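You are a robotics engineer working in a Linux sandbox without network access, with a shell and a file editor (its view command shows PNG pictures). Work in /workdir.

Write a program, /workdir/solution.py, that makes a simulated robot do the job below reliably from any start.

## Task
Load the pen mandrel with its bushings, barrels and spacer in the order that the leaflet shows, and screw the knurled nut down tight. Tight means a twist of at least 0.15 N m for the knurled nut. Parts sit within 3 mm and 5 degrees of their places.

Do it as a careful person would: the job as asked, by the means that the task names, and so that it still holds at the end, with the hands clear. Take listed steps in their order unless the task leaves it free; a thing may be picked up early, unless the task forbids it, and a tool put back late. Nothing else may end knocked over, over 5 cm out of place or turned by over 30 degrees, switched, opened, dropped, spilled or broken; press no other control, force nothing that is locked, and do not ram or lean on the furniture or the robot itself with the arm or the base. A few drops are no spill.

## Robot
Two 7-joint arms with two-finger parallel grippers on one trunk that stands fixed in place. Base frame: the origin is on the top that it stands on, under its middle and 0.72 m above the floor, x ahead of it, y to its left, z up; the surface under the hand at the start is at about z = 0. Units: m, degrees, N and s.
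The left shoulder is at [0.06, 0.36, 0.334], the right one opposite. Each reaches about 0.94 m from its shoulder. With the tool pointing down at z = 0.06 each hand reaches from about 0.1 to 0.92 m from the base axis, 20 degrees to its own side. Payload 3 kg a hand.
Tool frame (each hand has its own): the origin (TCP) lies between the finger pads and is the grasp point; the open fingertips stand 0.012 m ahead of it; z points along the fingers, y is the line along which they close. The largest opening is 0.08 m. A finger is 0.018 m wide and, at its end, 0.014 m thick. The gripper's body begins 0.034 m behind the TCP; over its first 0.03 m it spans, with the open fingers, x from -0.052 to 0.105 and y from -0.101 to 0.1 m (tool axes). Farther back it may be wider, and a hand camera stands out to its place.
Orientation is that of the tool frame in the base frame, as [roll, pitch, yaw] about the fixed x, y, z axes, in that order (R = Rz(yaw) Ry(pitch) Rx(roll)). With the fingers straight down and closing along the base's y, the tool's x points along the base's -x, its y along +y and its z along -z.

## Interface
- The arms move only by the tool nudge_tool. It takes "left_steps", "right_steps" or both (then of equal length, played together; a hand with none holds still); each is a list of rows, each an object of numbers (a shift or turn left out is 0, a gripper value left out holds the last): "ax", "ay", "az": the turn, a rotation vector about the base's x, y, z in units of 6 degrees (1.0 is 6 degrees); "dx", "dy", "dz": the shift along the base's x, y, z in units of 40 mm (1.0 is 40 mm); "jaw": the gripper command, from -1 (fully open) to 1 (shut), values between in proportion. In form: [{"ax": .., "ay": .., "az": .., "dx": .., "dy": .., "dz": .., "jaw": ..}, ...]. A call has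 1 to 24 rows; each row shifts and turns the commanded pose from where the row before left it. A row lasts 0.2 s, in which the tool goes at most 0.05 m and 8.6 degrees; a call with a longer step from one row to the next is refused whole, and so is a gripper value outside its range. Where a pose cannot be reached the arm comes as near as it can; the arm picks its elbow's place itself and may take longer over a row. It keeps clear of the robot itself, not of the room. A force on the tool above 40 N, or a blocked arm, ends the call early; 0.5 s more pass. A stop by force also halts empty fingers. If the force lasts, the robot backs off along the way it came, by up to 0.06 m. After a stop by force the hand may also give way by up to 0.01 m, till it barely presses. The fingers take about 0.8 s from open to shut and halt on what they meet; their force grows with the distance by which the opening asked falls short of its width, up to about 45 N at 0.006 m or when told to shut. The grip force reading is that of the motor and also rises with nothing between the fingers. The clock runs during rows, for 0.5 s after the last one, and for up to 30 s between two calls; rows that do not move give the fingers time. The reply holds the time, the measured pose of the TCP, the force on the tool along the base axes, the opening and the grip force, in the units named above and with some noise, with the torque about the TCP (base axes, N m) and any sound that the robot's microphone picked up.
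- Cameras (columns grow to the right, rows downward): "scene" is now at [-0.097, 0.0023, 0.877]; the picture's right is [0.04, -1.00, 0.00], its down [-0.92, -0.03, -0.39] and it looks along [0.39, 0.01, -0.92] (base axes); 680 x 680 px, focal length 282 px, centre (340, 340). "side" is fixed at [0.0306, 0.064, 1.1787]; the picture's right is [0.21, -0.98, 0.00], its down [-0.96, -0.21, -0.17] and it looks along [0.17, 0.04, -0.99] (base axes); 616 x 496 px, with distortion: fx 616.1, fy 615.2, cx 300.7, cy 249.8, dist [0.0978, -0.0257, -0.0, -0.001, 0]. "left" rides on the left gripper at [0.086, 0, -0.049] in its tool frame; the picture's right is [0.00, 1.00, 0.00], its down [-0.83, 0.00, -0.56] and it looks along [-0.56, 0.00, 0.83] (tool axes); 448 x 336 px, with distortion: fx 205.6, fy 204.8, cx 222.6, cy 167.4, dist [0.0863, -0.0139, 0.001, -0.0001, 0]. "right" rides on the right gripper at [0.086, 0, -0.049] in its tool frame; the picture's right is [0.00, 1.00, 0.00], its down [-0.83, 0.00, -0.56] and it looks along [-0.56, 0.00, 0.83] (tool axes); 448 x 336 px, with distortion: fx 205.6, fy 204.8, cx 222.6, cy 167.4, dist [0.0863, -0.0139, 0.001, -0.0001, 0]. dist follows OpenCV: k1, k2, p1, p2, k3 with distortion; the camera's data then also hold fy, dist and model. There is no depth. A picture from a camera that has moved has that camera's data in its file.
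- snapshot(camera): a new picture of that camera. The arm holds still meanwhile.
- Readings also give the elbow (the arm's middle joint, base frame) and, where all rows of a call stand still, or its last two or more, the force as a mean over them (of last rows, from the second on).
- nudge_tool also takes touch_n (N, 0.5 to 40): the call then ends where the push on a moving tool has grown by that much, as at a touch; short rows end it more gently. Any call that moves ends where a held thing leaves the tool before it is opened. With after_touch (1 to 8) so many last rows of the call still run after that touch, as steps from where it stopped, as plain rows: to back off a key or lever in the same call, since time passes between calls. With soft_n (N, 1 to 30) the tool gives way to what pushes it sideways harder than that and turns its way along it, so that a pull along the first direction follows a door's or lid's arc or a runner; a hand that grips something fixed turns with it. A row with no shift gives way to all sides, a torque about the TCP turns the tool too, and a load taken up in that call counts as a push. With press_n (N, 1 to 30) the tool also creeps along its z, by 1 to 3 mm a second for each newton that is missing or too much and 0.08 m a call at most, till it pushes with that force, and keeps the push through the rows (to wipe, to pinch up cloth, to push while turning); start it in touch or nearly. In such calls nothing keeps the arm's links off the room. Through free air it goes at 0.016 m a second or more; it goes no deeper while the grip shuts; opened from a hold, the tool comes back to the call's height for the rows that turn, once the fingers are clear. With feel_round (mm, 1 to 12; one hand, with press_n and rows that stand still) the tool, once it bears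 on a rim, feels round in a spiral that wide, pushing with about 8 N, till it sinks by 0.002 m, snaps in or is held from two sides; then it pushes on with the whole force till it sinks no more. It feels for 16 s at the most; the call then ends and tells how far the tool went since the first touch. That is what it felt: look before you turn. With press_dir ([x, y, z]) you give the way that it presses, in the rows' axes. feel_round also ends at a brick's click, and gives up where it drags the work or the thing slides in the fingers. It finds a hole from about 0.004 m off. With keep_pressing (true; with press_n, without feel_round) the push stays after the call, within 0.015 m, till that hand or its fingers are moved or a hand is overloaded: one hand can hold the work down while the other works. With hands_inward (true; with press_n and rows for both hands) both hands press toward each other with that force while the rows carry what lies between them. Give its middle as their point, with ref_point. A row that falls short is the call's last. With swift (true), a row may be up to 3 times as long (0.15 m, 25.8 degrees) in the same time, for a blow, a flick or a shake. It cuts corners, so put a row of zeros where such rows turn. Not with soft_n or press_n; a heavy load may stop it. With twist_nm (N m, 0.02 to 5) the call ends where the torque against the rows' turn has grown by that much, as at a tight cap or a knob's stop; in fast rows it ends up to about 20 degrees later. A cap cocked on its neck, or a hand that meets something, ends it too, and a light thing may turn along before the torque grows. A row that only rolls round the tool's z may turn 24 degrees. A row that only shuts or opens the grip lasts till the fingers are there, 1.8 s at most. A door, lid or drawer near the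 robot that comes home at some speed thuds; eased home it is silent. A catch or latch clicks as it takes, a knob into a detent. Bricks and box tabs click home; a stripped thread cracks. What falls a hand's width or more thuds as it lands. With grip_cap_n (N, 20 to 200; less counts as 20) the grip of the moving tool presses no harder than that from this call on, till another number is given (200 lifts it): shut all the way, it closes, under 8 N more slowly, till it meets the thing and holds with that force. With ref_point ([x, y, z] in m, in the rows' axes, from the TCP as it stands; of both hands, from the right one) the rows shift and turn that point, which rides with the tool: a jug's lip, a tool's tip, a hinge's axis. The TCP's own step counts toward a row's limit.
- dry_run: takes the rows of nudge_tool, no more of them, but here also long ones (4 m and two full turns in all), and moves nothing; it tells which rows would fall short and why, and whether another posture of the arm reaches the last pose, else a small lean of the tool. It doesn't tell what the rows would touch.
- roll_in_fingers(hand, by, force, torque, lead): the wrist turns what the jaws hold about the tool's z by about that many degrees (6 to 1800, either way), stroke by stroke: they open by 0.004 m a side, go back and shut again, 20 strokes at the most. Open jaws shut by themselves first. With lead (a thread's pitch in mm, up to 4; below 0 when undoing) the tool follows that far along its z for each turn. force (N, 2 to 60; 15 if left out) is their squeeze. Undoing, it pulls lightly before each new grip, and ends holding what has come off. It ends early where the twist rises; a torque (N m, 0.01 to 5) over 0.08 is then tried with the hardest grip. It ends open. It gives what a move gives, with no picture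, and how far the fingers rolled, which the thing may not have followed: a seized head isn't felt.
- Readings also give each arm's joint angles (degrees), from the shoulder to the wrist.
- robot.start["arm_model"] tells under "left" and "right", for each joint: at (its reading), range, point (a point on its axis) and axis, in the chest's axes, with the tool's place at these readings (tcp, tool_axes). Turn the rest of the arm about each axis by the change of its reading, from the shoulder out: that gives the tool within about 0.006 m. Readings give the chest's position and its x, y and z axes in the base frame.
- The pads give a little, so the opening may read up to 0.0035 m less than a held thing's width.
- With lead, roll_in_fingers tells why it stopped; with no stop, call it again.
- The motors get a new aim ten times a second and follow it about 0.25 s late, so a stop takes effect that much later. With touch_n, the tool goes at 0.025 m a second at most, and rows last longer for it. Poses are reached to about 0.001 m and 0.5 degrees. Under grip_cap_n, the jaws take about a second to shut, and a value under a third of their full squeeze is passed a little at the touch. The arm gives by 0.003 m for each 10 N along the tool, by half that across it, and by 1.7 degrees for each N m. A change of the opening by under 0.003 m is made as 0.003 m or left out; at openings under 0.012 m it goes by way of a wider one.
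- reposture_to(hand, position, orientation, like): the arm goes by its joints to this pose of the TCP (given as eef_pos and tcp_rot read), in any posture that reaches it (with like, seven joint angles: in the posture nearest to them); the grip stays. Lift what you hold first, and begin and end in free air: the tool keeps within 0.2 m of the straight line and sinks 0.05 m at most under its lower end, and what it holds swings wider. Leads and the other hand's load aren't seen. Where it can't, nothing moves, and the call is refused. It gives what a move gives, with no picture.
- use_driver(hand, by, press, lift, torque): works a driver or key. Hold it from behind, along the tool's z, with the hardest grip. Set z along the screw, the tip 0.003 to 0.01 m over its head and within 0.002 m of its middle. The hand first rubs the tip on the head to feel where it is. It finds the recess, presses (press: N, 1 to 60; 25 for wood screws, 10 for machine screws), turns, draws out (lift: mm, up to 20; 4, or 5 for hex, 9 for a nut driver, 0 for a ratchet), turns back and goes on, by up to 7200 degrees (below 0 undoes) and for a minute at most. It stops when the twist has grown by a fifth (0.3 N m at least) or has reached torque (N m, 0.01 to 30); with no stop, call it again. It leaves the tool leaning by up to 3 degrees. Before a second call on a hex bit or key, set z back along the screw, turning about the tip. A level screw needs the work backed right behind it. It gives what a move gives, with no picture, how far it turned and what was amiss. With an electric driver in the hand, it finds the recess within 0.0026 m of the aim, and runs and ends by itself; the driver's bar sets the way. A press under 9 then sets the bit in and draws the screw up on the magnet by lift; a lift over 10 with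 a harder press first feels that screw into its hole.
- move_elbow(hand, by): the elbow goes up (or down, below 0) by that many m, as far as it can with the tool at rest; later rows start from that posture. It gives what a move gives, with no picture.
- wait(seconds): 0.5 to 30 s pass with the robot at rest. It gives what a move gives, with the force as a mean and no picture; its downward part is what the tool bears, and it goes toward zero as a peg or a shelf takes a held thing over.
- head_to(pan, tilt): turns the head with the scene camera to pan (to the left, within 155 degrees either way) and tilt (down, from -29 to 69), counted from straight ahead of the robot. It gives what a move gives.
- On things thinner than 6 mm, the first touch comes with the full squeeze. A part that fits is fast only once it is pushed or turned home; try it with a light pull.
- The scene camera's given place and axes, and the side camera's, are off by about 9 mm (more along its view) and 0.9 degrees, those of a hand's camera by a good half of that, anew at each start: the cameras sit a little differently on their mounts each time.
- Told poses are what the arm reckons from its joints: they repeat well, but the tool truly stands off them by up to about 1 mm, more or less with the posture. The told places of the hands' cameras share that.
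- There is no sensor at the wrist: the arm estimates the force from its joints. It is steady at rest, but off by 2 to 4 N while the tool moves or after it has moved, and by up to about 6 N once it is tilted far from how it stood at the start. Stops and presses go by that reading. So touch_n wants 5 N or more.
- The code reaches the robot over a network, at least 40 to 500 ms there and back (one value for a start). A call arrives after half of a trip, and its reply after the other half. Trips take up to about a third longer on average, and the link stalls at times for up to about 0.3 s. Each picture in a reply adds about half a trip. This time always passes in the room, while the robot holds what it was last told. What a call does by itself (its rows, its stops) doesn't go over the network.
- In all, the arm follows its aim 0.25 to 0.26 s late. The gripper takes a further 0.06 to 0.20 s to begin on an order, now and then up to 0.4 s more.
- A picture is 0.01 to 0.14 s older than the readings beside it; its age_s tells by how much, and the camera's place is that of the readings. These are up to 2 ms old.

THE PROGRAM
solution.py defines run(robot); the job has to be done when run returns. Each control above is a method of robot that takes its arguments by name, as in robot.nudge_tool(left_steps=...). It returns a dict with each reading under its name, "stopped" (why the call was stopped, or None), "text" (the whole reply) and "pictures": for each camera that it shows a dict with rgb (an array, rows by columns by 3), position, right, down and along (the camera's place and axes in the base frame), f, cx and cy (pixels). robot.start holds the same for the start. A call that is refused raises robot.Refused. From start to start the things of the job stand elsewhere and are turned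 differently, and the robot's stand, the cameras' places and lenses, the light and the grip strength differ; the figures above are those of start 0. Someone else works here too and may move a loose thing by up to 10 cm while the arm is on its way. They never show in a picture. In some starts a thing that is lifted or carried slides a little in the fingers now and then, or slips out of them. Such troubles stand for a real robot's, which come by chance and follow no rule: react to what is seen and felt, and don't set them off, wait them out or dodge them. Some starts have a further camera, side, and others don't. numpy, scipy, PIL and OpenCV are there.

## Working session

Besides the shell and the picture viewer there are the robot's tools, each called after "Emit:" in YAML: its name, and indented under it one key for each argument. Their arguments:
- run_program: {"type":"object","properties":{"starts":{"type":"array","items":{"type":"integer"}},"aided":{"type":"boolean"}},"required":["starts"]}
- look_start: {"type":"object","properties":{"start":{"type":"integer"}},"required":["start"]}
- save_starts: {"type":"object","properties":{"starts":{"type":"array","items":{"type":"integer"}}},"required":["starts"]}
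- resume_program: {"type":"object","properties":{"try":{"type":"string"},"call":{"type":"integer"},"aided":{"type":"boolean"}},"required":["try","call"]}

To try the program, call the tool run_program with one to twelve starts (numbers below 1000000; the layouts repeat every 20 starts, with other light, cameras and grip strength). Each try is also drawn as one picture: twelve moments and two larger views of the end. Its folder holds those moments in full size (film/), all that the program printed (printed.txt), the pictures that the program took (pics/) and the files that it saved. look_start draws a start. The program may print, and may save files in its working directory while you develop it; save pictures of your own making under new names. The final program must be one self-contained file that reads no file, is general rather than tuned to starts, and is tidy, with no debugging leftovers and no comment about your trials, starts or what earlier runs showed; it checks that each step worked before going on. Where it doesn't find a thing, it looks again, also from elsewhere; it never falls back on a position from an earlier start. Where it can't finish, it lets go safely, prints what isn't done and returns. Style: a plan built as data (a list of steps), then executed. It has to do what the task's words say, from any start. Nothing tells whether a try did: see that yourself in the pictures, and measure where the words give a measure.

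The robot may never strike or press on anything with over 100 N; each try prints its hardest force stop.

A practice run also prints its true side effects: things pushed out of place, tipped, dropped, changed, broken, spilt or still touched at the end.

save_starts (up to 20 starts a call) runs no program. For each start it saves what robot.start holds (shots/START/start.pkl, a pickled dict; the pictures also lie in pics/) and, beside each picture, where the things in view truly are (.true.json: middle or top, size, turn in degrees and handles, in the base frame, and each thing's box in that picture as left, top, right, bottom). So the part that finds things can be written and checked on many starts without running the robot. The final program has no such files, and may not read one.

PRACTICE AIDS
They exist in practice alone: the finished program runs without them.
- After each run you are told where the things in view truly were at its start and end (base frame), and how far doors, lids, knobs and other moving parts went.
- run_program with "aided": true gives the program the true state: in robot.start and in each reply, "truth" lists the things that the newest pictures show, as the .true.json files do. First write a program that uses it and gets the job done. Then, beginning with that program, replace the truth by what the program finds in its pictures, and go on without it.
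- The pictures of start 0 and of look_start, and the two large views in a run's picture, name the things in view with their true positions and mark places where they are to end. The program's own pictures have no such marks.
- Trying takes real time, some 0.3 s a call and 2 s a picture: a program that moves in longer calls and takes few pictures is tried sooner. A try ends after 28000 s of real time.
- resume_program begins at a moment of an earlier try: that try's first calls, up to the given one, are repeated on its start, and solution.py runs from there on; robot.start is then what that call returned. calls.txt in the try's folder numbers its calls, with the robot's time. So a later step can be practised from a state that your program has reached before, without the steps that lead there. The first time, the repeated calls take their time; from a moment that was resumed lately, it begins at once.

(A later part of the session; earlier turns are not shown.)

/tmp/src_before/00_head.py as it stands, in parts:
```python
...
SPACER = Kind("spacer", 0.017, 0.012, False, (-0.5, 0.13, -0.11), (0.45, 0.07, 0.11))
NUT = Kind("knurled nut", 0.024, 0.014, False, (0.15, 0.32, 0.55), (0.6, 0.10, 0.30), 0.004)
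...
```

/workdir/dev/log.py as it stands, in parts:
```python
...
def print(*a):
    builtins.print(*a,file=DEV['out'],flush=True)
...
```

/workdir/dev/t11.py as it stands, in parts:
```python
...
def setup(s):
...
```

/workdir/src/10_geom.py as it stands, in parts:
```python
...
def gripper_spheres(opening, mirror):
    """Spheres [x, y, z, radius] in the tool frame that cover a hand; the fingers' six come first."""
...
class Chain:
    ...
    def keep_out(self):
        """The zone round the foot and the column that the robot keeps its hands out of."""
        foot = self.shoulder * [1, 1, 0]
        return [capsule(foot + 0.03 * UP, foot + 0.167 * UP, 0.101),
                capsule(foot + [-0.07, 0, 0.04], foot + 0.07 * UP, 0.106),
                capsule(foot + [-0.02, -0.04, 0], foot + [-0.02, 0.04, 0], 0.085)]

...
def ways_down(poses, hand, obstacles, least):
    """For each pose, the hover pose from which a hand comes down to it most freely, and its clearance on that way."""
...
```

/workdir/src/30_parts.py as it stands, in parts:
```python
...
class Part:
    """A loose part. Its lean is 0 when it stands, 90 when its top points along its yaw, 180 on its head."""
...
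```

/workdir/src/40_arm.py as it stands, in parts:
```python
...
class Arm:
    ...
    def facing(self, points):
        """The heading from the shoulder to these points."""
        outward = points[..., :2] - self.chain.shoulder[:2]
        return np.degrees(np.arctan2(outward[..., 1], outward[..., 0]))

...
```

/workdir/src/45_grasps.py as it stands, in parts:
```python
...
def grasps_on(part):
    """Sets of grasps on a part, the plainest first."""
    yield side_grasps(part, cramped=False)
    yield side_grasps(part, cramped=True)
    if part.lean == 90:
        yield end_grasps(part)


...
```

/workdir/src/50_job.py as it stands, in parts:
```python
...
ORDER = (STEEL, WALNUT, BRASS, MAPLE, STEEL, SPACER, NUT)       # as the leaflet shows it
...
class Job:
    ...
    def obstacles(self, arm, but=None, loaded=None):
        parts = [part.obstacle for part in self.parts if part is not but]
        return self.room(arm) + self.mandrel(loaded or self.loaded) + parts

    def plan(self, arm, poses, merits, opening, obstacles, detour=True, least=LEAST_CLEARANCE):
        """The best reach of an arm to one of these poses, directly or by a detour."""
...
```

Emit:
run_program:
  starts: [100,101,102,103,104,105,106,107,108,109,110,111]
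  aided: false

```text
start 100: the program ran to its end; ended at 777 s after 402 calls; force stops 0; side effects: none; picture: runs/043_start100/film.png
truly, at the start (base frame, m): steel bushing middle [0.161, 0.152, 0.007], turned -148.0 degrees; long walnut barrel middle [0.128, -0.167, 0.027], turned 45.0 degrees; brass bushing middle [0.317, 0.338, 0.006], turned -6.0 degrees; short maple barrel middle [0.124, 0.26, 0.021], turned -130.0 degrees; steel bushing middle [0.334, 0.101, 0.007], turned -31.0 degrees; mandrel spacer middle [0.325, -0.069, 0.006], turned 131.0 degrees; knurled nut middle [0.174, -0.065, 0.007], turned -161.0 degrees; ash turning square middle [0.655, -0.07, 0.62], turned -85.0 degrees
truly, at the end (base frame, m): steel bushing middle [0.25, 0.15, 0.161], turned 144.0 degrees; long walnut barrel middle [0.25, 0.15, 0.075], turned -1.0 degrees; brass bushing middle [0.25, 0.15, 0.107], turned -89.0 degrees; short maple barrel middle [0.25, 0.15, 0.133], turned 178.0 degrees; steel bushing middle [0.25, 0.15, 0.041], turned 35.0 degrees; mandrel spacer middle [0.25, 0.15, 0.174], turned 153.0 degrees; knurled nut middle [0.25, 0.15, 0.187], turned -75.0 degrees
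The nut is down on the spacer and withstands a twist of 0.32 N m.
The mandrel is loaded and the nut is tight.

start 101: the program ran to its end; ended at 885 s after 408 calls; force stops 0; side effects: none; picture: runs/043_start101/film.png
truly, at the start (base frame, m): steel bushing middle [0.221, 0.095, 0.007], turned 120.0 degrees; long walnut barrel middle [0.252, -0.184, 0.027], turned -16.0 degrees; brass bushing middle [0.207, -0.113, 0.006], turned -118.0 degrees; short maple barrel middle [0.149, 0.195, 0.021], turned 140.0 degrees; steel bushing middle [0.322, -0.18, 0.007], turned -118.0 degrees; mandrel spacer middle [0.144, -0.18, 0.006], turned 37.0 degrees; knurled nut middle [0.305, -0.219, 0.007], turned 180.0 degrees; oak turning square middle [0.605, -0.05, 0.62], turned -91.0 degrees; cedar turning square middle [0.605, -0.14, 0.62], turned -88.0 degrees; ash turning square middle [0.605, -0.22, 0.62], turned -85.0 degrees; pen mandrel leaflet middle [0.571, -0.113, 0.133], turned -91.0 degrees
truly, at the end (base frame, m): steel bushing middle [0.2, 0.0, 0.041], turned 83.0 degrees; long walnut barrel middle [0.2, 0.0, 0.074], turned 101.0 degrees; brass bushing middle [0.2, 0.0, 0.107], turned -130.0 degrees; short maple barrel middle [0.2, 0.0, 0.133], turned 97.0 degrees; steel bushing middle [0.2, 0.0, 0.161], turned -128.0 degrees; mandrel spacer middle [0.2, 0.0, 0.174], turned 39.0 degrees; knurled nut middle [0.2, 0.0, 0.187], turned 7.0 degrees; ash turning square middle [0.605, -0.22, 0.62], turned -85.0 degrees
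The nut is down on the spacer and withstands a twist of 0.20 N m.
The mandrel is loaded and the nut is tight.

start 102: the program ran to its end; ended at 981 s after 482 calls; force stops 0; side effects: none; picture: runs/043_start102/film.png
truly, at the start (base frame, m): steel bushing middle [0.319, 0.095, 0.007], turned -22.0 degrees; long walnut barrel middle [0.142, -0.105, 0.027], turned -12.0 degrees; brass bushing middle [0.349, 0.156, 0.006], turned -41.0 degrees; short maple barrel middle [0.2, 0.159, 0.021], turned -95.0 degrees; steel bushing middle [0.405, 0.046, 0.007], turned 46.0 degrees; mandrel spacer middle [0.261, -0.019, 0.006], turned 126.0 degrees; knurled nut middle [0.195, 0.065, 0.007], turned -87.0 degrees; ash turning square middle [0.655, -0.07, 0.62], turned -85.0 degrees; oak turning square middle [0.655, 0.1, 0.62], turned -91.0 degrees; cherry turning square middle [0.655, 0.18, 0.62], turned -94.0 degrees; pen mandrel leaflet middle [0.568, 0.081, 0.133], turned -86.0 degrees
truly, at the end (base frame, m): steel bushing middle [0.25, 0.15, 0.161], turned 53.0 degrees; long walnut barrel middle [0.25, 0.15, 0.075], turned 1.0 degrees; brass bushing middle [0.25, 0.15, 0.107], turned -66.0 degrees; short maple barrel middle [0.25, 0.15, 0.133], turned -90.0 degrees; steel bushing middle [0.25, 0.15, 0.041], turned 122.0 degrees; mandrel spacer middle [0.25, 0.15, 0.174], turned 141.0 degrees; knurled nut middle [0.25, 0.15, 0.187], turned 70.0 degrees
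Could not make room round the rod: the right hand did not get where it was sent: stopped in row 8 (right hand): the held thing left the tool; the commanded pose is now the measured one.
Could not load the short maple barrel: the right hand did not get where it was sent: stopped in row 9 (right hand): the held thing left the tool; the commanded pose is now the measured one.
The nut is down on the spacer and withstands a twist of 0.16 N m.
The mandrel is loaded and the nut is tight.

start 103: the program ran to its end; ended at 850 s after 421 calls; force stops 0; side effects: none; picture: runs/043_start103/film.png
truly, at the start (base frame, m): steel bushing middle [0.223, 0.164, 0.007], turned -77.0 degrees; long walnut barrel middle [0.12, -0.224, 0.027], turned 32.0 degrees; brass bushing middle [0.301, 0.042, 0.006], turned 175.0 degrees; short maple barrel middle [0.15, 0.26, 0.021], turned 148.0 degrees; steel bushing middle [0.279, -0.192, 0.007], turned -22.0 degrees; mandrel spacer middle [0.465, -0.129, 0.006], turned -173.0 degrees; knurled nut middle [0.111, -0.066, 0.007], turned -10.0 degrees; ash turning square middle [0.605, -0.22, 0.62], turned -85.0 degrees; cedar turning square middle [0.605, -0.14, 0.62], turned -88.0 degrees; cherry turning square middle [0.605, 0.03, 0.62], turned -94.0 degrees; oak turning square middle [0.605, -0.05, 0.62], turned -91.0 degrees; pen mandrel leaflet middle [0.533, 0.129, 0.133], turned -79.0 degrees
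truly, at the end (base frame, m): steel bushing middle [0.2, 0.0, 0.161], turned -99.0 degrees; long walnut barrel middle [0.2, 0.0, 0.075], turned 1.0 degrees; brass bushing middle [0.2, 0.0, 0.107], turned 130.0 degrees; short maple barrel middle [0.2, 0.0, 0.133], turned 179.0 degrees; steel bushing middle [0.2, 0.0, 0.041], turned -5.0 degrees; mandrel spacer middle [0.2, 0.0, 0.174], turned -159.0 degrees; knurled nut middle [0.2, 0.0, 0.187], turned 161.0 degrees; ash turning square middle [0.605, -0.22, 0.62], turned -85.0 degrees
The nut is down on the spacer and withstands a twist of 0.18 N m.
The mandrel is loaded and the nut is tight.

start 104: the program ran to its end; ended at 821 s after 394 calls; force stops 0; side effects: none; picture: runs/043_start104/film.png
truly, at the start (base frame, m): steel bushing middle [0.299, -0.01, 0.007], turned 58.0 degrees; long walnut barrel middle [0.276, 0.205, 0.027], turned 85.0 degrees; brass bushing middle [0.337, 0.074, 0.006], turned 24.0 degrees; short maple barrel middle [0.194, 0.213, 0.021], turned -120.0 degrees; steel bushing middle [0.303, 0.169, 0.007], turned -146.0 degrees; mandrel spacer middle [0.154, -0.028, 0.006], turned -135.0 degrees; knurled nut middle [0.346, 0.006, 0.007], turned 116.0 degrees; ash turning square middle [0.605, -0.12, 0.62], turned -85.0 degrees; cedar turning square middle [0.605, -0.04, 0.62], turned -88.0 degrees; oak turning square middle [0.605, 0.05, 0.62], turned -91.0 degrees; pen mandrel leaflet middle [0.538, 0.175, 0.133], turned -84.0 degrees; cherry turning square middle [0.605, 0.13, 0.62], turned -94.0 degrees
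truly, at the end (base frame, m): steel bushing middle [0.2, 0.1, 0.041], turned 120.0 degrees; long walnut barrel middle [0.2, 0.1, 0.074], turned 80.0 degrees; brass bushing middle [0.2, 0.1, 0.107], turned 84.0 degrees; short maple barrel middle [0.2, 0.1, 0.133], turned -179.0 degrees; steel bushing middle [0.2, 0.1, 0.161], turned -126.0 degrees; mandrel spacer middle [0.2, 0.1, 0.174], turned 148.0 degrees; knurled nut middle [0.2, 0.1, 0.187], turned -25.0 degrees
Could not start the nut on the thread: the knurled nut is not as it was last seen.
The nut is down on the spacer and withstands a twist of 0.17 N m.
The mandrel is loaded and the nut is tight.

start 105: the program ran to its end; ended at 1161 s after 522 calls; force stops 0; side effects: none; picture: runs/043_start105/film.png
truly, at the start (base frame, m): steel bushing middle [0.129, 0.038, 0.007], turned 110.0 degrees; long walnut barrel middle [0.071, -0.074, 0.027], turned -78.0 degrees; brass bushing middle [0.167, 0.192, 0.006], turned 44.0 degrees; short maple barrel middle [0.128, 0.266, 0.021], turned -136.0 degrees; steel bushing middle [0.212, -0.09, 0.007], turned -24.0 degrees; mandrel spacer middle [0.141, -0.132, 0.006], turned 166.0 degrees; knurled nut middle [0.136, -0.034, 0.007], turned 163.0 degrees; pen mandrel leaflet middle [0.53, 0.228, 0.133], turned -84.0 degrees; cherry turning square middle [0.605, 0.13, 0.62], turned -94.0 degrees; ash turning square middle [0.605, -0.12, 0.62], turned -85.0 degrees; oak turning square middle [0.605, 0.05, 0.62], turned -91.0 degrees; cedar turning square middle [0.605, -0.04, 0.62], turned -88.0 degrees
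truly, at the end (base frame, m): steel bushing middle [0.2, 0.1, 0.161], turned 35.0 degrees; long walnut barrel middle [0.2, 0.1, 0.075], turned -92.0 degrees; brass bushing middle [0.2, 0.1, 0.107], turned -25.0 degrees; short maple barrel middle [0.2, 0.1, 0.133], turned -90.0 degrees; steel bushing middle [0.2, 0.1, 0.041], turned 9.0 degrees; mandrel spacer middle [0.2, 0.1, 0.174], turned 141.0 degrees; knurled nut middle [0.2, 0.1, 0.187], turned -104.0 degrees; pen mandrel leaflet middle [0.53, 0.228, 0.133], turned -84.0 degrees
Could not load the short maple barrel: the left hand did not get where it was sent: it fell short.
Could not load the short maple barrel: the left hand did not get where it was sent: stopped in row 4 (left hand): the held thing left the tool; the commanded pose is now the measured one.
Could not load the short maple barrel: the right hand did not get where it was sent: it fell short.
Could not load the short maple barrel: the right hand did not get where it was sent: stopped in row 7 (right hand): the held thing left the tool; the commanded pose is now the measured one.
Could not load the short maple barrel: the right hand did not get where it was sent: stopped in row 4 (right hand): the held thing left the tool; the commanded pose is now the measured one.
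The nut is down on the spacer and withstands a twist of 0.23 N m.
The mandrel is loaded and the nut is tight.

start 106: the program ran to its end; ended at 777 s after 399 calls; force stops 0; side effects: none; picture: runs/043_start106/film.png
truly, at the start (base frame, m): steel bushing middle [0.172, 0.079, 0.007], turned -114.0 degrees; long walnut barrel middle [0.2, 0.026, 0.027], turned 169.0 degrees; brass bushing middle [0.122, 0.177, 0.006], turned -31.0 degrees; short maple barrel middle [0.173, 0.164, 0.021], turned 83.0 degrees; steel bushing middle [0.104, 0.101, 0.007], turned 57.0 degrees; mandrel spacer middle [0.239, 0.061, 0.006], turned 82.0 degrees; knurled nut middle [0.338, 0.077, 0.007], turned 54.0 degrees; cedar turning square middle [0.655, 0.01, 0.62], turned -88.0 degrees; cherry turning square middle [0.655, 0.18, 0.62], turned -94.0 degrees; ash turning square middle [0.655, -0.07, 0.62], turned -85.0 degrees; pen mandrel leaflet middle [0.546, 0.158, 0.133], turned -75.0 degrees
truly, at the end (base frame, m): steel bushing middle [0.25, 0.15, 0.041], turned -88.0 degrees; long walnut barrel middle [0.25, 0.15, 0.074], turned 92.0 degrees; brass bushing middle [0.25, 0.15, 0.107], turned -89.0 degrees; short maple barrel middle [0.25, 0.15, 0.133], turned 91.0 degrees; steel bushing middle [0.25, 0.15, 0.161], turned 83.0 degrees; mandrel spacer middle [0.25, 0.15, 0.174], turned 68.0 degrees; knurled nut middle [0.25, 0.15, 0.187], turned -79.0 degrees
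The nut is down on the spacer and withstands a twist of 0.16 N m.
The mandrel is loaded and the nut is tight.

start 107: the program ran to its end; ended at 864 s after 442 calls; force stops 0; side effects: none; picture: runs/043_start107/film.png
truly, at the start (base frame, m): steel bushing middle [0.374, 0.218, 0.007], turned -140.0 degrees; long walnut barrel middle [0.23, 0.013, 0.027], turned -115.0 degrees; brass bushing middle [0.364, 0.334, 0.006], turned 136.0 degrees; short maple barrel middle [0.271, 0.347, 0.021], turned 56.0 degrees; steel bushing middle [0.26, -0.162, 0.007], turned 63.0 degrees; mandrel spacer middle [0.156, 0.151, 0.006], turned -21.0 degrees; knurled nut middle [0.362, 0.118, 0.007], turned 58.0 degrees; cedar turning square middle [0.655, 0.01, 0.62], turned -88.0 degrees; ash turning square middle [0.655, -0.07, 0.62], turned -85.0 degrees; oak turning square middle [0.655, 0.1, 0.62], turned -91.0 degrees; pen mandrel leaflet middle [0.551, 0.236, 0.133], turned -88.0 degrees; cherry turning square middle [0.655, 0.18, 0.62], turned -94.0 degrees
truly, at the end (base frame, m): steel bushing middle [0.25, 0.15, 0.161], turned -130.0 degrees; long walnut barrel middle [0.25, 0.15, 0.075], turned -90.0 degrees; brass bushing middle [0.25, 0.15, 0.107], turned 67.0 degrees; short maple barrel middle [0.25, 0.15, 0.133], turned 90.0 degrees; steel bushing middle [0.25, 0.15, 0.041], turned 54.0 degrees; mandrel spacer middle [0.25, 0.15, 0.174], turned -111.0 degrees; knurled nut middle [0.25, 0.15, 0.187], turned -118.0 degrees; pen mandrel leaflet middle [0.551, 0.236, 0.133], turned -88.0 degrees
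Could not start the nut on the thread: the nut has not caught the thread.
The nut is down on the spacer and withstands a twist of 0.23 N m.
The mandrel is loaded and the nut is tight.

start 108: the program ran to its end; ended at 1126 s after 508 calls; force stops 0; side effects: none; picture: runs/043_start108/film.png
truly, at the start (base frame, m): steel bushing middle [0.24, 0.238, 0.007], turned -8.0 degrees; long walnut barrel middle [0.175, 0.027, 0.027], turned 55.0 degrees; brass bushing middle [0.178, 0.145, 0.006], turned 95.0 degrees; short maple barrel middle [0.345, 0.174, 0.021], turned 128.0 degrees; steel bushing middle [0.402, 0.042, 0.007], turned 54.0 degrees; mandrel spacer middle [0.189, -0.042, 0.006], turned -72.0 degrees; knurled nut middle [0.351, -0.004, 0.007], turned 142.0 degrees; cedar turning square middle [0.655, 0.01, 0.62], turned -88.0 degrees; ash turning square middle [0.655, -0.07, 0.62], turned -85.0 degrees; oak turning square middle [0.655, 0.1, 0.62], turned -91.0 degrees; cherry turning square middle [0.655, 0.18, 0.62], turned -94.0 degrees; pen mandrel leaflet middle [0.554, 0.062, 0.133], turned -86.0 degrees
truly, at the end (base frame, m): steel bushing middle [0.25, 0.15, 0.041], turned -140.0 degrees; long walnut barrel middle [0.25, 0.15, 0.074], turned 2.0 degrees; brass bushing middle [0.25, 0.15, 0.107], turned 143.0 degrees; short maple barrel middle [0.25, 0.15, 0.133], turned 180.0 degrees; steel bushing middle [0.25, 0.15, 0.161], turned -35.0 degrees; mandrel spacer middle [0.25, 0.15, 0.174], turned -35.0 degrees; knurled nut middle [0.25, 0.15, 0.187], turned -49.0 degrees
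Could not load the steel bushing: the right hand did not get where it was sent: stopped in row 6 (right hand): the held thing left the tool; the commanded pose is now the measured one.
Could not load the steel bushing: the right hand did not get where it was sent: stopped in row 12 (right hand): the held thing left the tool; the commanded pose is now the measured one.
Could not load the short maple barrel: the right hand did not get where it was sent: stopped in row 9 (right hand): the held thing left the tool; the commanded pose is now the measured one.
Could not load the steel bushing: the steel bushing is not as it was last seen.
The nut is down on the spacer and withstands a twist of 0.33 N m.
The mandrel is loaded and the nut is tight.

start 109: the program ran to its end; ended at 810 s after 416 calls; force stops 0; side effects: none; picture: runs/043_start109/film.png
truly, at the start (base frame, m): steel bushing middle [0.206, 0.038, 0.007], turned -40.0 degrees; long walnut barrel middle [0.364, 0.328, 0.027], turned 91.0 degrees; brass bushing middle [0.325, 0.151, 0.006], turned -19.0 degrees; short maple barrel middle [0.331, 0.27, 0.021], turned 58.0 degrees; steel bushing middle [0.192, 0.162, 0.007], turned 37.0 degrees; mandrel spacer middle [0.257, 0.302, 0.006], turned 121.0 degrees; knurled nut middle [0.416, 0.073, 0.007], turned -100.0 degrees; cedar turning square middle [0.655, 0.01, 0.62], turned -88.0 degrees; oak turning square middle [0.655, 0.1, 0.62], turned -91.0 degrees; cherry turning square middle [0.655, 0.18, 0.62], turned -94.0 degrees; pen mandrel leaflet middle [0.568, 0.199, 0.133], turned -95.0 degrees
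truly, at the end (base frame, m): steel bushing middle [0.25, 0.15, 0.161], turned -37.0 degrees; long walnut barrel middle [0.25, 0.15, 0.075], turned 83.0 degrees; brass bushing middle [0.25, 0.15, 0.107], turned 3.0 degrees; short maple barrel middle [0.25, 0.15, 0.133], turned 0.0 degrees; steel bushing middle [0.25, 0.15, 0.041], turned -153.0 degrees; mandrel spacer middle [0.25, 0.15, 0.174], turned 160.0 degrees; knurled nut middle [0.25, 0.15, 0.187], turned 121.0 degrees
The nut is down on the spacer and withstands a twist of 0.17 N m.
The mandrel is loaded and the nut is tight.

start 110: the program ran to its end; ended at 1526 s after 298 calls; force stops 0; side effects: none; picture: runs/043_start110/film.png
truly, at the start (base frame, m): steel bushing middle [0.361, -0.023, 0.007], turned 64.0 degrees; long walnut barrel middle [0.165, 0.144, 0.027], turned -148.0 degrees; brass bushing middle [0.23, 0.283, 0.006], turned -49.0 degrees; short maple barrel middle [0.278, 0.337, 0.021], turned 84.0 degrees; steel bushing middle [0.193, -0.147, 0.007], turned 111.0 degrees; mandrel spacer middle [0.055, 0.097, 0.006], turned 168.0 degrees; knurled nut middle [0.149, -0.029, 0.007], turned 114.0 degrees; ash turning square middle [0.655, -0.07, 0.62], turned -85.0 degrees; cedar turning square middle [0.655, 0.01, 0.62], turned -88.0 degrees; oak turning square middle [0.655, 0.1, 0.62], turned -91.0 degrees; cherry turning square middle [0.655, 0.18, 0.62], turned -94.0 degrees; pen mandrel leaflet middle [0.536, 0.259, 0.133], turned -88.0 degrees
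truly, at the end (base frame, m): steel bushing middle [0.25, 0.15, 0.041], turned 140.0 degrees; long walnut barrel middle [0.25, 0.15, 0.074], turned -87.0 degrees; brass bushing middle [0.25, 0.15, 0.107], turned -70.0 degrees; short maple barrel middle [0.25, 0.15, 0.133], turned 2.0 degrees; steel bushing middle [0.25, 0.15, 0.161], turned 83.0 degrees; mandrel spacer middle [-0.026, 0.141, 0.006], turned 165.0 degrees; knurled nut middle [0.149, -0.029, 0.007], turned 114.0 degrees; pen mandrel leaflet middle [0.536, 0.259, 0.133], turned -88.0 degrees
d the spacer: OpenCV(4.12.0) :-1: error: (-5:Bad argument) in function 'erode'
> Overload resolution failed:
>  - src is not a numpy array, neither a scalar
>  - Expected Ptr<cv::UMat> for argument 'src'
.
Could not load the spacer: OpenCV(4.12.0) :-1: error: (-5:Bad argument) in function 'erode'
> Overload resolution failed:
>  - src is not a numpy array, neither a scalar
>  - Expected Ptr<cv::UMat> for argument 'src'
.
Could not load the spacer: OpenCV(4.12.0) :-1: error: (-5:Bad argument) in function 'erode'
> Overload resolution failed:
>  - src is not a numpy array, neither a scalar
>  - Expected Ptr<cv::UMat> for argument 'src'
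.
Could not load the spacer: OpenCV(4.12.0) :-1: error: (-5:Bad argument) in function 'erode'
> Overload resolution failed:
>  - src is not a numpy array, neither a scalar
>  - Expected Ptr<cv::UMat> for argument 'src'
.
Could not load the spacer: OpenCV(4.12.0) :-1: error: (-5:Bad argument) in function 'erode'
> Overload resolution failed:
>  - src is not a numpy array, neither a scalar
>  - Expected Ptr<cv::UMat> for argument 'src'
.
Could not load the spacer: OpenCV(4.12.0) :-1: error: (-5:Bad argument) in function 'erode'
> Overload resolution failed:
>  - src is not a numpy array, neither a scalar
>  - Expected Ptr<cv::UMat> for argument 'src'
.
Could not load the spacer: OpenCV(4.12.0) :-1: error: (-5:Bad argument) in function 'erode'
> Overload resolution failed:
>  - src is not a numpy array, neither a scalar
>  - Expected Ptr<cv::UMat> for argument 'src'
.
Could not load the spacer: OpenCV(4.12.0) :-1: error: (-5:Bad argument) in function 'erode'
> Overload resolution failed:
>  - src is not a numpy array, neither a scalar
>  - Expected Ptr<cv::UMat> for argument 'src'
.
Could not load the spacer: OpenCV(4.12.0) :-1: error: (-5:Bad argument) in function 'erode'
> Overload resolution failed:
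>  - src is not a numpy array, neither a scalar
>  - Expected Ptr<cv::UMat> for argument 'src'
.
Could not load the spacer: OpenCV(4.12.0) :-1: error: (-5:Bad argument) in function 'erode'
> Overload resolution failed:
>  - src is not a numpy array, neither a scalar
>  - Expected Ptr<cv::UMat> for argument 'src'
.
Could not load the spacer: OpenCV(4.12.0) :-1: error: (-5:Bad argument) in function 'erode'
> Overload resolution failed:
>  - src is not a numpy array, neither a scalar
>  - Expected Ptr<cv::UMat> for argument 'src'
.
Not done: load the spacer; start the nut on the thread; screw the nut down tight; take the hands clear.

start 111: the program ran to its end; ended at 1324 s after 569 calls; force stops 0; side effects: none; picture: runs/043_start111/film.png
truly, at the start (base frame, m): steel bushing middle [0.301, 0.292, 0.007], turned 67.0 degrees; long walnut barrel middle [0.096, -0.125, 0.027], turned -138.0 degrees; brass bushing middle [0.279, 0.34, 0.006], turned 151.0 degrees; short maple barrel middle [0.309, 0.381, 0.021], turned 2.0 degrees; steel bushing middle [0.277, 0.238, 0.007], turned 148.0 degrees; mandrel spacer middle [0.421, -0.038, 0.006], turned 81.0 degrees; knurled nut middle [0.123, 0.058, 0.007], turned 110.0 degrees; oak turning square middle [0.655, 0.1, 0.62], turned -91.0 degrees; ash turning square middle [0.655, -0.07, 0.62], turned -85.0 degrees; cherry turning square middle [0.655, 0.18, 0.62], turned -94.0 degrees; pen mandrel leaflet middle [0.56, 0.173, 0.133], turned -90.0 degrees
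truly, at the end (base frame, m): steel bushing middle [0.25, 0.15, 0.041], turned 118.0 degrees; long walnut barrel middle [0.25, 0.15, 0.074], turned -89.0 degrees; brass bushing middle [0.25, 0.15, 0.107], turned 74.0 degrees; short maple barrel middle [0.25, 0.15, 0.133], turned 1.0 degrees; steel bushing middle [0.25, 0.15, 0.161], turned 145.0 degrees; mandrel spacer middle [0.25, 0.15, 0.174], turned -10.0 degrees; knurled nut middle [0.25, 0.15, 0.187], turned 76.0 degrees
Could not load the short maple barrel: the right hand did not get where it was sent: stopped in row 5 (right hand): the held thing left the tool; the commanded pose is now the measured one.
Could not load the steel bushing: the right hand did not get where it was sent: stopped in row 7 (right hand): the held thing left the tool; the commanded pose is now the measured one.
Could not load the spacer: the right hand did not get where it was sent: stopped in row 5 (right hand): the held thing left the tool; the commanded pose is now the measured one.
Could not start the nut on the thread: the right hand did not get where it was sent: stopped in row 7 (right hand): the held thing left the tool; the commanded pose is now the measured one.
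The nut is down on the spacer and withstands a twist of 0.19 N m.
The mandrel is loaded and the nut is tight.
```

```bash
cd /workdir; cat runs/043_start110/printed.txt | cut -c1-200 | uniq -c | head -30; tail -30 runs/043_start110/calls.txt | cut -c1-220; ls runs/043_start110/pics | tail -20
```

```text
      1 Could not load the spacer: the spacer is not as it was last seen.
      1 Could not load the spacer: OpenCV(4.12.0) :-1: error: (-5:Bad argument) in function 'erode'
      1 > Overload resolution failed:
      1 >  - src is not a numpy array, neither a scalar
      1 >  - Expected Ptr<cv::UMat> for argument 'src'
      1 .
      1 Could not load the spacer: OpenCV(4.12.0) :-1: error: (-5:Bad argument) in function 'erode'
      1 > Overload resolution failed:
      1 >  - src is not a numpy array, neither a scalar
      1 >  - Expected Ptr<cv::UMat> for argument 'src'
      1 .
      1 Could not load the spacer: OpenCV(4.12.0) :-1: error: (-5:Bad argument) in function 'erode'
      1 > Overload resolution failed:
      1 >  - src is not a numpy array, neither a scalar
      1 >  - Expected Ptr<cv::UMat> for argument 'src'
      1 .
      1 Could not load the spacer: OpenCV(4.12.0) :-1: error: (-5:Bad argument) in function 'erode'
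      1 > Overload resolution failed:
      1 >  - src is not a numpy array, neither a scalar
      1 >  - Expected Ptr<cv::UMat> for argument 'src'
      1 .
      1 Could not load the spacer: OpenCV(4.12.0) :-1: error: (-5:Bad argument) in function 'erode'
      1 > Overload resolution failed:
      1 >  - src is not a numpy array, neither a scalar
      1 >  - Expected Ptr<cv::UMat> for argument 'src'
      1 .
      1 Could not load the spacer: OpenCV(4.12.0) :-1: error: (-5:Bad argument) in function 'erode'
      1 > Overload resolution failed:
      1 >  - src is not a numpy array, neither a scalar
      1 >  - Expected Ptr<cv::UMat> for argument 'src'
269 1233.3 s wait
270 1234.9 s nudge_tool
271 1235.3 s snapshot
272 1268.5 s wait
273 1270.0 s nudge_tool
274 1270.5 s snapshot
275 1303.7 s wait
276 1305.2 s nudge_tool
277 1305.7 s snapshot
278 1338.9 s wait
279 1340.4 s nudge_tool
280 1340.9 s snapshot
281 1374.1 s wait
282 1375.6 s nudge_tool
283 1376.0 s snapshot
284 1409.2 s wait
285 1410.8 s nudge_tool
286 1411.2 s snapshot
287 1444.4 s wait
288 1445.9 s nudge_tool
289 1446.4 s snapshot
290 1479.6 s wait
291 1481.1 s nudge_tool
292 1481.6 s snapshot
293 1514.8 s wait
294 1516.3 s nudge_tool
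295 1516.8 s snapshot
296 1522.9 s nudge_tool
297 1524.6 s reposture_to
298 1526.2 s reposture_to
318_right.json
318_right.png
321_right.json
321_right.png
325_right.json
325_right.png
328_right.json
328_right.png
332_right.json
332_right.png
335_right.json
335_right.png
339_right.json
339_right.png
342_right.json
342_right.png
345_right.json
345_right.png
349_right.json
349_right.png
```

View /workdir/runs/043_start110/film.png

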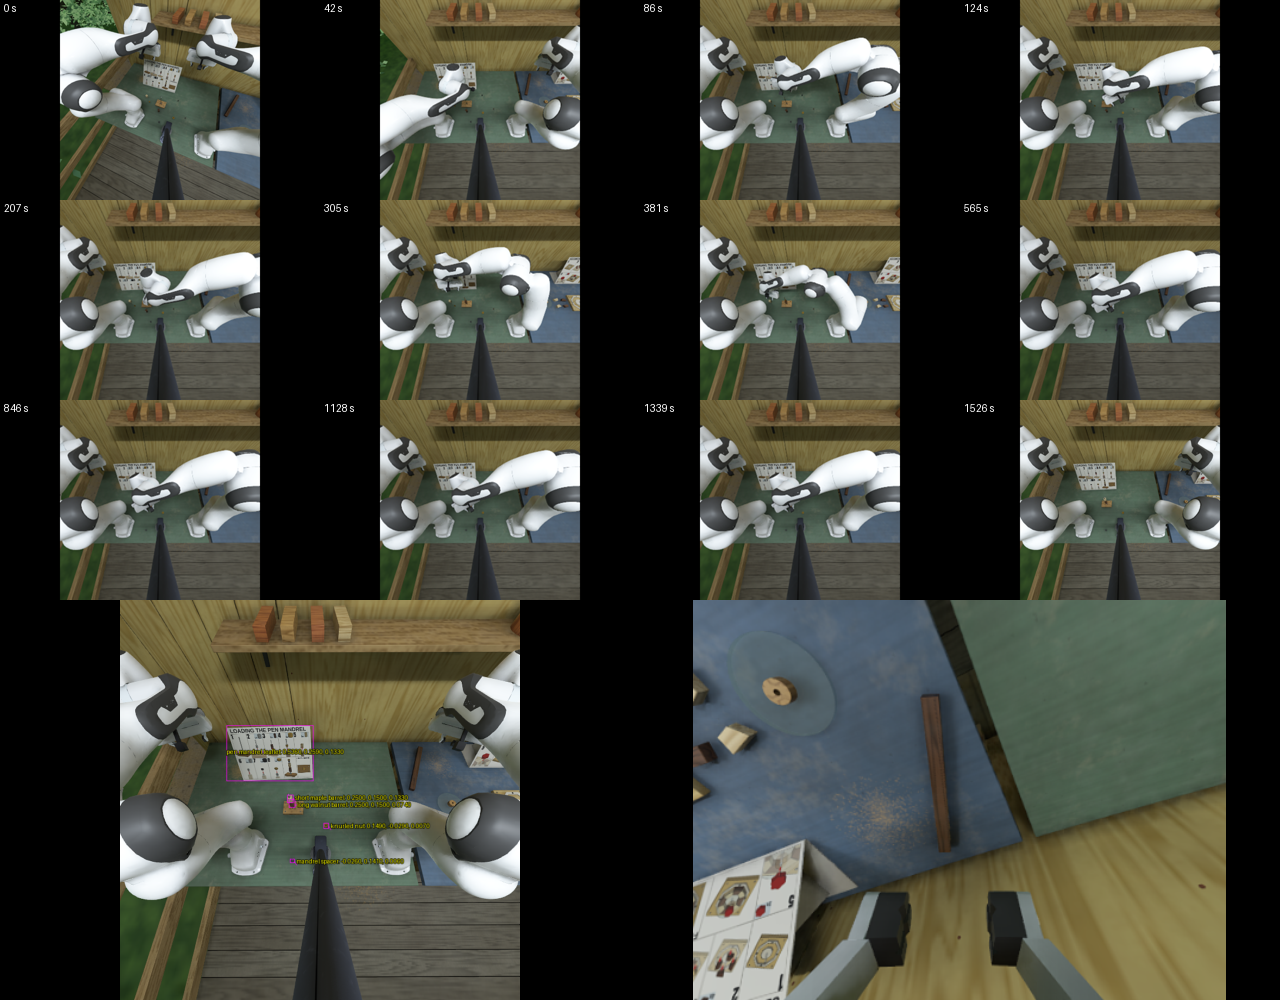

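```bash
cd /workdir && cat dev/mc.py dev/sim.py dev/ed.py dev/data.py; nproc; grep -n "" runs/043_start110/calls.txt | sed -n 185,215p
```

```text
"""kinematic Monte Carlo: a part lies at a random place; can it be brought over the rod?  mc.py first last"""
import sys; sys.path.insert(0,'/workdir/dev')
from sim import *
from t11 import setup
def setj(arm,j):
    tcp,tool,_,_=arm.chain.forward(j); r=dict(arm.link.readings)
    r[arm.side+'_eef_pos']=tcp; r[arm.side+'_tcp_rot']=Rotation.from_matrix(tool).as_euler('xyz',degrees=True); r[arm.side+'_joint angles']=j
    arm.link.readings=r
def play(self,positions,attitudes,**o):
    for p,a in zip(positions,attitudes):
        pose=self.as_pose(p,a); j,sp=self.chain.track(self.joints,np.array([pose,pose])); setj(self,j[-1]); self.last_yaw=pose[3]
        if sp[-1]<-1: self.aim=self.position,self.axes; return 'SIM limit %.0f'%sp[-1]
    self.aim=positions[-1],attitudes[-1]
def swivel(self,posture):
    if np.abs(posture-self.joints).max()>4: setj(self,self.chain.track(posture,np.array([self.pose]*3))[0][-1])
W={}
def set_opening(self,o):
    r=dict(self.link.readings); r[self.side+'_gripper_width']=o if o else W['span']-.001; self.link.readings=r
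Arm.play,Arm.swivel,Arm.set_opening,Arm.look=play,swivel,set_opening,lambda s:None
Job.look=lambda s,a:None; Job.update=lambda s,v:None; Job.seek=lambda s,f:None; Job.inspect=lambda s,p:None; Hold.check=lambda s:None
Link.call=lambda s,*a,**k:{}
def follow(s,p,v): W['part']=p; return p
Job.follow=follow
_pick=Job.pick
def pick(s,t):
    W['span']=t.span
    W['log'].append('%s%s%d/t%d/g%d'%('' if t.for_rod else '*',t.arm.side[0],t.reach.merit,t.reach.pose[4],t.reach.clearance*1e3)+('' if t.part.kind is W['kind'] else '(other)')); _pick(s,t)
Job.pick=pick
def make(seed):
    rng=np.random.default_rng(seed); s=int(rng.integers(20)); job=setup(s); k=int(rng.integers(7)); kind=ORDER[k]
    for a in job.arms: a.aim=a.position,a.axes
    for x in ORDER[:k+1]:
        c=[p for p in job.parts if p.kind is x]
        if c: job.parts.remove(c[0]); old=c[0]
        else: old=Part(x,job.rod+[.1,0,0])
    job.loaded=list(ORDER[:k]); lean=int(rng.choice([0,90,90,180] if kind.hub else [0,90]))
    while True:
        f=rng.choice([0,1,rng.random()]); xy=old.centre*f+job.rod*(1-f)+rng.normal(0,rng.choice([.03,.06,.15]),3)
        floor=FOOT[2] if distance(xy*[1,1,0]+.01*UP,job.mandrel([])[:1])<0 else 0
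        p=Part(kind,np.r_[xy[:2],floor+(kind.width if lean==90 else kind.height)/2],rng.uniform(-180,180),lean)
        core=p.centre+np.outer([-.4,0,.4],p.axes[:,2])*kind.height
        obs=job.obstacles(job.arms[0])
        if -.1<xy[0]<.62 and abs(xy[1])<.55 and distance(core,obs).min()>kind.width/2-.001: break
    job.parts.append(p); return job,p,s,k
def case(seed):
    job,p,s,k=make(seed); kind,lean=p.kind,p.lean; W.update(log=[],kind=kind); t0=time.time(); ok=False
    for attempt in range(2):
        try:
            if attempt: job.recover()
            job.fetch(kind); ok=True; break
        except Trouble as e: W['log'].append('!'+str(e)[-38:])
    print(seed,'ok  ' if ok else 'FAIL','L%d'%s,job.rod[:2],k,kind.name.split()[-2 if kind.square or k in(0,2,4) else -1],(p.centre*1e3).round().astype(int),'yaw %d lean %d'%(p.yaw,lean),' '.join(W['log']),'%ds'%(time.time()-t0),flush=True)
    return job
if __name__=='__main__':
    for seed in (range(int(sys.argv[1]),int(sys.argv[2])) if len(sys.argv)==3 else map(int,sys.argv[1].split(','))): case(seed)
from data import *
class FakeRobot:
    class Refused(Exception): pass
    def __init__(s,n): s.start=pickle.load(open(f'/workdir/shots/{n%40}/start.pkl','rb'))
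def put(job,arm,joints):
    joints=np.array(joints,float)
    tcp,tool,_,_=arm.chain.forward(joints); r=dict(job.link.readings)
    r[arm.side+'_eef_pos']=tcp; r[arm.side+'_tcp_rot']=Rotation.from_matrix(tool).as_euler('xyz',degrees=True); r[arm.side+'_joint angles']=joints
    job.link.readings=r; arm.last_yaw=(joints[0]+joints[2]-joints[6])*(1 if arm.side=='right' else -1); arm.last_yaw=arm.pose[3]
def job_at(name,n):
    st,V=load_run(name); v=[v for v in V if v.n<=n][-1]; s=int(name.split('start')[1])
    job=Job(FakeRobot(s)); job.foot,job.leaflet=v.r['foot'],v.r['leaflet']
    for a in job.arms: put(job,a,v.r['joints'][a.side])
    job.loader=min(job.arms,key=lambda arm: abs(np.linalg.norm((job.rod-arm.chain.shoulder)[:2])-0.48))
    job.loaded=[[k for k in KINDS if k.name==x][0] for x in v.r['loaded']]
    return job,V,v
def nearest(centres,radii,obs):
    g=np.array([distance(centres,[o])-radii for o in obs]); i=np.unravel_index(g.argmin(),g.shape); return 'gap %.1f mm obstacle %d %s sphere %s'%(g.min()*1e3,i[0],obs[i[0]][0],i[1:])
def sub(f,a,b):
    f={'h':'src/00_head.py','g':'src/10_geom.py','v':'src/20_view.py','s':'src/25_scene.py','c':'src/27_calib.py','p':'src/30_parts.py','a':'src/40_arm.py','r':'src/45_grasps.py','j':'src/50_job.py'}.get(f,f)
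    f='/workdir/'+f; s=open(f).read(); assert s.count(a)==1,(f,s.count(a),a); open(f,'w').write(s.replace(a,b))
def cut(f,a,z,b):
    """replace from the start of a up to (not including) z"""
    f={'h':'src/00_head.py','g':'src/10_geom.py','v':'src/20_view.py','s':'src/25_scene.py','c':'src/27_calib.py','p':'src/30_parts.py','a':'src/40_arm.py','r':'src/45_grasps.py','j':'src/50_job.py'}.get(f,f)
    f='/workdir/'+f; s=open(f).read(); assert s.count(a)==1,(f,s.count(a),a); i=s.index(a); j=s.index(z,i+1) if z else len(s); open(f,'w').write(s[:i]+b+s[j:])
import sys,pickle,glob,types,time
sys.path.insert(0,'/workdir/dev')
exec(''.join(open(f).read() for f in sorted(glob.glob('/workdir/src/*.py'))))
from show import mont
np.set_printoptions(precision=3,suppress=True,linewidth=190)
def load_run(name):
    d=pickle.load(open(f'/workdir/runs/{name}/views.pkl','rb')); out=[]
    for r in d['views']:
        pic=dict(r['pic'],rgb=cv2.imdecode(r['png'],1))
        arm=types.SimpleNamespace(position=r['tcp'],camera_axes=r['camera_axes'],camera_place=r['camera_place'],opening=r['opening'],mount=r['mount'])
        v=View(pic,arm); v.r=r; v.side=r['side']; v.n=r['n']; v.who=r['who']; v.truth=r['truth']; out.append(v)
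    return d['start'],out
def true_parts(things,low=.035):
    out=[]
    for t in things:
        k=[k for k in KINDS if k.name in t['name']]
        if k and t['centre'][2]<low: out.append(Part(k[0],np.array(t['centre']),t['yaw'],float(t['tilt'])))
    return out
def crop(v,p,half=.02,size=150):
    c=v.project(p); d=(p-v.place)@v.axes[:,2]; s=half*v.focal[0]/d
    M=np.array([[2*s/size,0,c[0]-s],[0,2*s/size,c[1]-s]])
    return cv2.warpAffine(v.rgb,M,(size,size),flags=cv2.INTER_CUBIC|cv2.WARP_INVERSE_MAP).clip(0,255).astype(np.uint8)[:,:,::-1].copy(),M
RUNS=['008_start0','008_start1']+['009_start%d'%s for s in (2,3,6,8,11,13,15,19)]
2
185:185 449.2 s snapshot
186:186 453.4 s nudge_tool
187:187 456.1 s nudge_tool
188:188 458.9 s nudge_tool
189:189 461.7 s nudge_tool
190:190 464.8 s nudge_tool
191:191 466.8 s nudge_tool
192:192 468.2 s nudge_tool
193:193 469.9 s nudge_tool
194:194 473.0 s nudge_tool
195:195 474.7 s nudge_tool
196:196 476.3 s nudge_tool
197:197 476.8 s snapshot
198:198 478.7 s nudge_tool
199:199 482.0 s nudge_tool
200:200 483.5 s nudge_tool
201:201 484.0 s snapshot
202:202 486.6 s nudge_tool
203:203 487.1 s snapshot
204:204 489.6 s nudge_tool
205:205 490.1 s snapshot
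206:206 493.7 s wait
207:207 496.2 s nudge_tool
208:208 496.7 s snapshot
209:209 529.9 s wait
210:210 531.4 s nudge_tool
211:211 531.9 s snapshot
212:212 565.1 s wait
213:213 566.6 s nudge_tool
214:214 567.0 s snapshot
215:215 600.2 s wait
```

```bash
cd /workdir && cat dev/t11.py; cat > dev/t50.py <<'EOF'
import sys; sys.path.insert(0,'/workdir/dev')
from mc import *
job=setup(10)
for a in job.arms: a.aim=a.position,a.axes
job.loaded=list(ORDER[:5])
nut=[p for p in job.parts if p.kind is NUT]
p=Part(SPACER,np.array([-.026,.141,.006]))
job.parts=nut+[p]
print(job.leaflet, job.loader.side, job.arms[0].chain.limits)
for grasps in grasps_on(p):
    for arm in job.arms:
        obs=job.obstacles(arm,p)+job.arms[0].chain.keep_out()+job.arms[1].chain.keep_out()
        poses=grasps.poses; tw=np.abs(poses[:,3]-arm.facing(poses))<205; poses=poses[tw]
        hov,room=ways_down(poses,gripper_spheres(grasps.opening,arm.chain.mirror),obs,.003)
        print(arm.side,len(poses),'hand-free',(room>.003).sum(),room.max())
        t=time.time(); r=job.plan(arm,grasps.poses,grasps.merits,grasps.opening,job.obstacles(arm,p)); print(r,time.time()-t)
EOF
python dev/t50.py
```

```text
from sim import *
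import json
"""planner-only walk through a layout"""
def setup(s):
    job=Job(FakeRobot(s)); T=json.load(open(f'shots/{s}/pics/000_scene.true.json'))['things']
    job.foot=np.array({4:[.2,.1,0],5:[.2,.1,0],1:[.2,0,0],3:[.2,0,0],14:[.2,0,0],15:[.2,-.05,0]}.get(s%20,[.25,.15,0]))
    allT=[t for k in (s%20,s%20+20) for f in glob.glob(f'shots/{k}/pics/*.true.json') for t in json.load(open(f))['things']]
    L=[x for x in allT if 'leaflet' in x['name']]; L=L[0] if L else dict(centre=[.594,.052,0] if s==0 else [.56,.15,0],yaw=-93)
    job.leaflet=np.r_[(np.array(L['centre'])-heading(L['yaw']+90)*.0945)[:2],L['yaw']+90]
    P=[]
    for p in true_parts(allT):
        if not any(np.linalg.norm(p.centre-q.centre)<.01 for q in P): P.append(p)
    job.parts=P
    job.loader=min(job.arms,key=lambda arm: abs(np.linalg.norm((job.rod-arm.chain.shoulder)[:2])-0.48))
    for a in job.arms: put(job,a,a.parked)
    return job
if __name__=='__main__':
  def short(k): return k.name.split()[-2 if k.square else 0][:5]
  def txt(t): return '%s%s%d/t%d/g%d'%('' if t.for_rod else '*',t.arm.side[0],t.reach.merit,t.reach.pose[4],t.reach.clearance*1e3) if t else 'NONE'
  for s in map(int,sys.argv[1:]):
    job=setup(s); out=[]; t0=time.time(); state={}
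    def pick(t): job.parts.remove(t.part); state['t']=t; out.append(short(t.part.kind)+':'+txt(t))
    def put_down(tilt):
        t=state['t']; sp=job.free_spots(t.arm); out.append('->%s(%d)'%(sp[0][:2].round(2),len(sp))); job.parts.append(Part(t.part.kind,sp[0]+t.part.kind.height/2*UP,20))
    job.pick,job.put_down,job.carry_to_rod,job.seek=pick,put_down,lambda tilt:True,lambda f:None
    job.make_room(); out.append('|')
    for k in ORDER:
        try: job.fetch(k)
        except Trouble as e: out.append('!!!'+str(e)); job.parts=[p for p in job.parts if p.kind is not k]
        job.loaded.append(k)
    print(s,job.loader.side,' '.join(out),'%ds'%(time.time()-t0),flush=True)
[0.442 0.256 2.   ] right [[-164.  164.]
 [ -99.   99.]
 [-164.  164.]
 [   6.  174.]
 [-164.  164.]
 [ -33.  179.]
 [-209.  119.]]
left 451 hand-free 106 0.030941840015279918
None 0.9412086009979248
right 451 hand-free 29 0.010902274552088788
None 0.43234801292419434
left 6325 hand-free 1394 0.03491479113010371
None 10.588006258010864
right 6302 hand-free 419 0.020189298331618942
None 5.145468473434448
```

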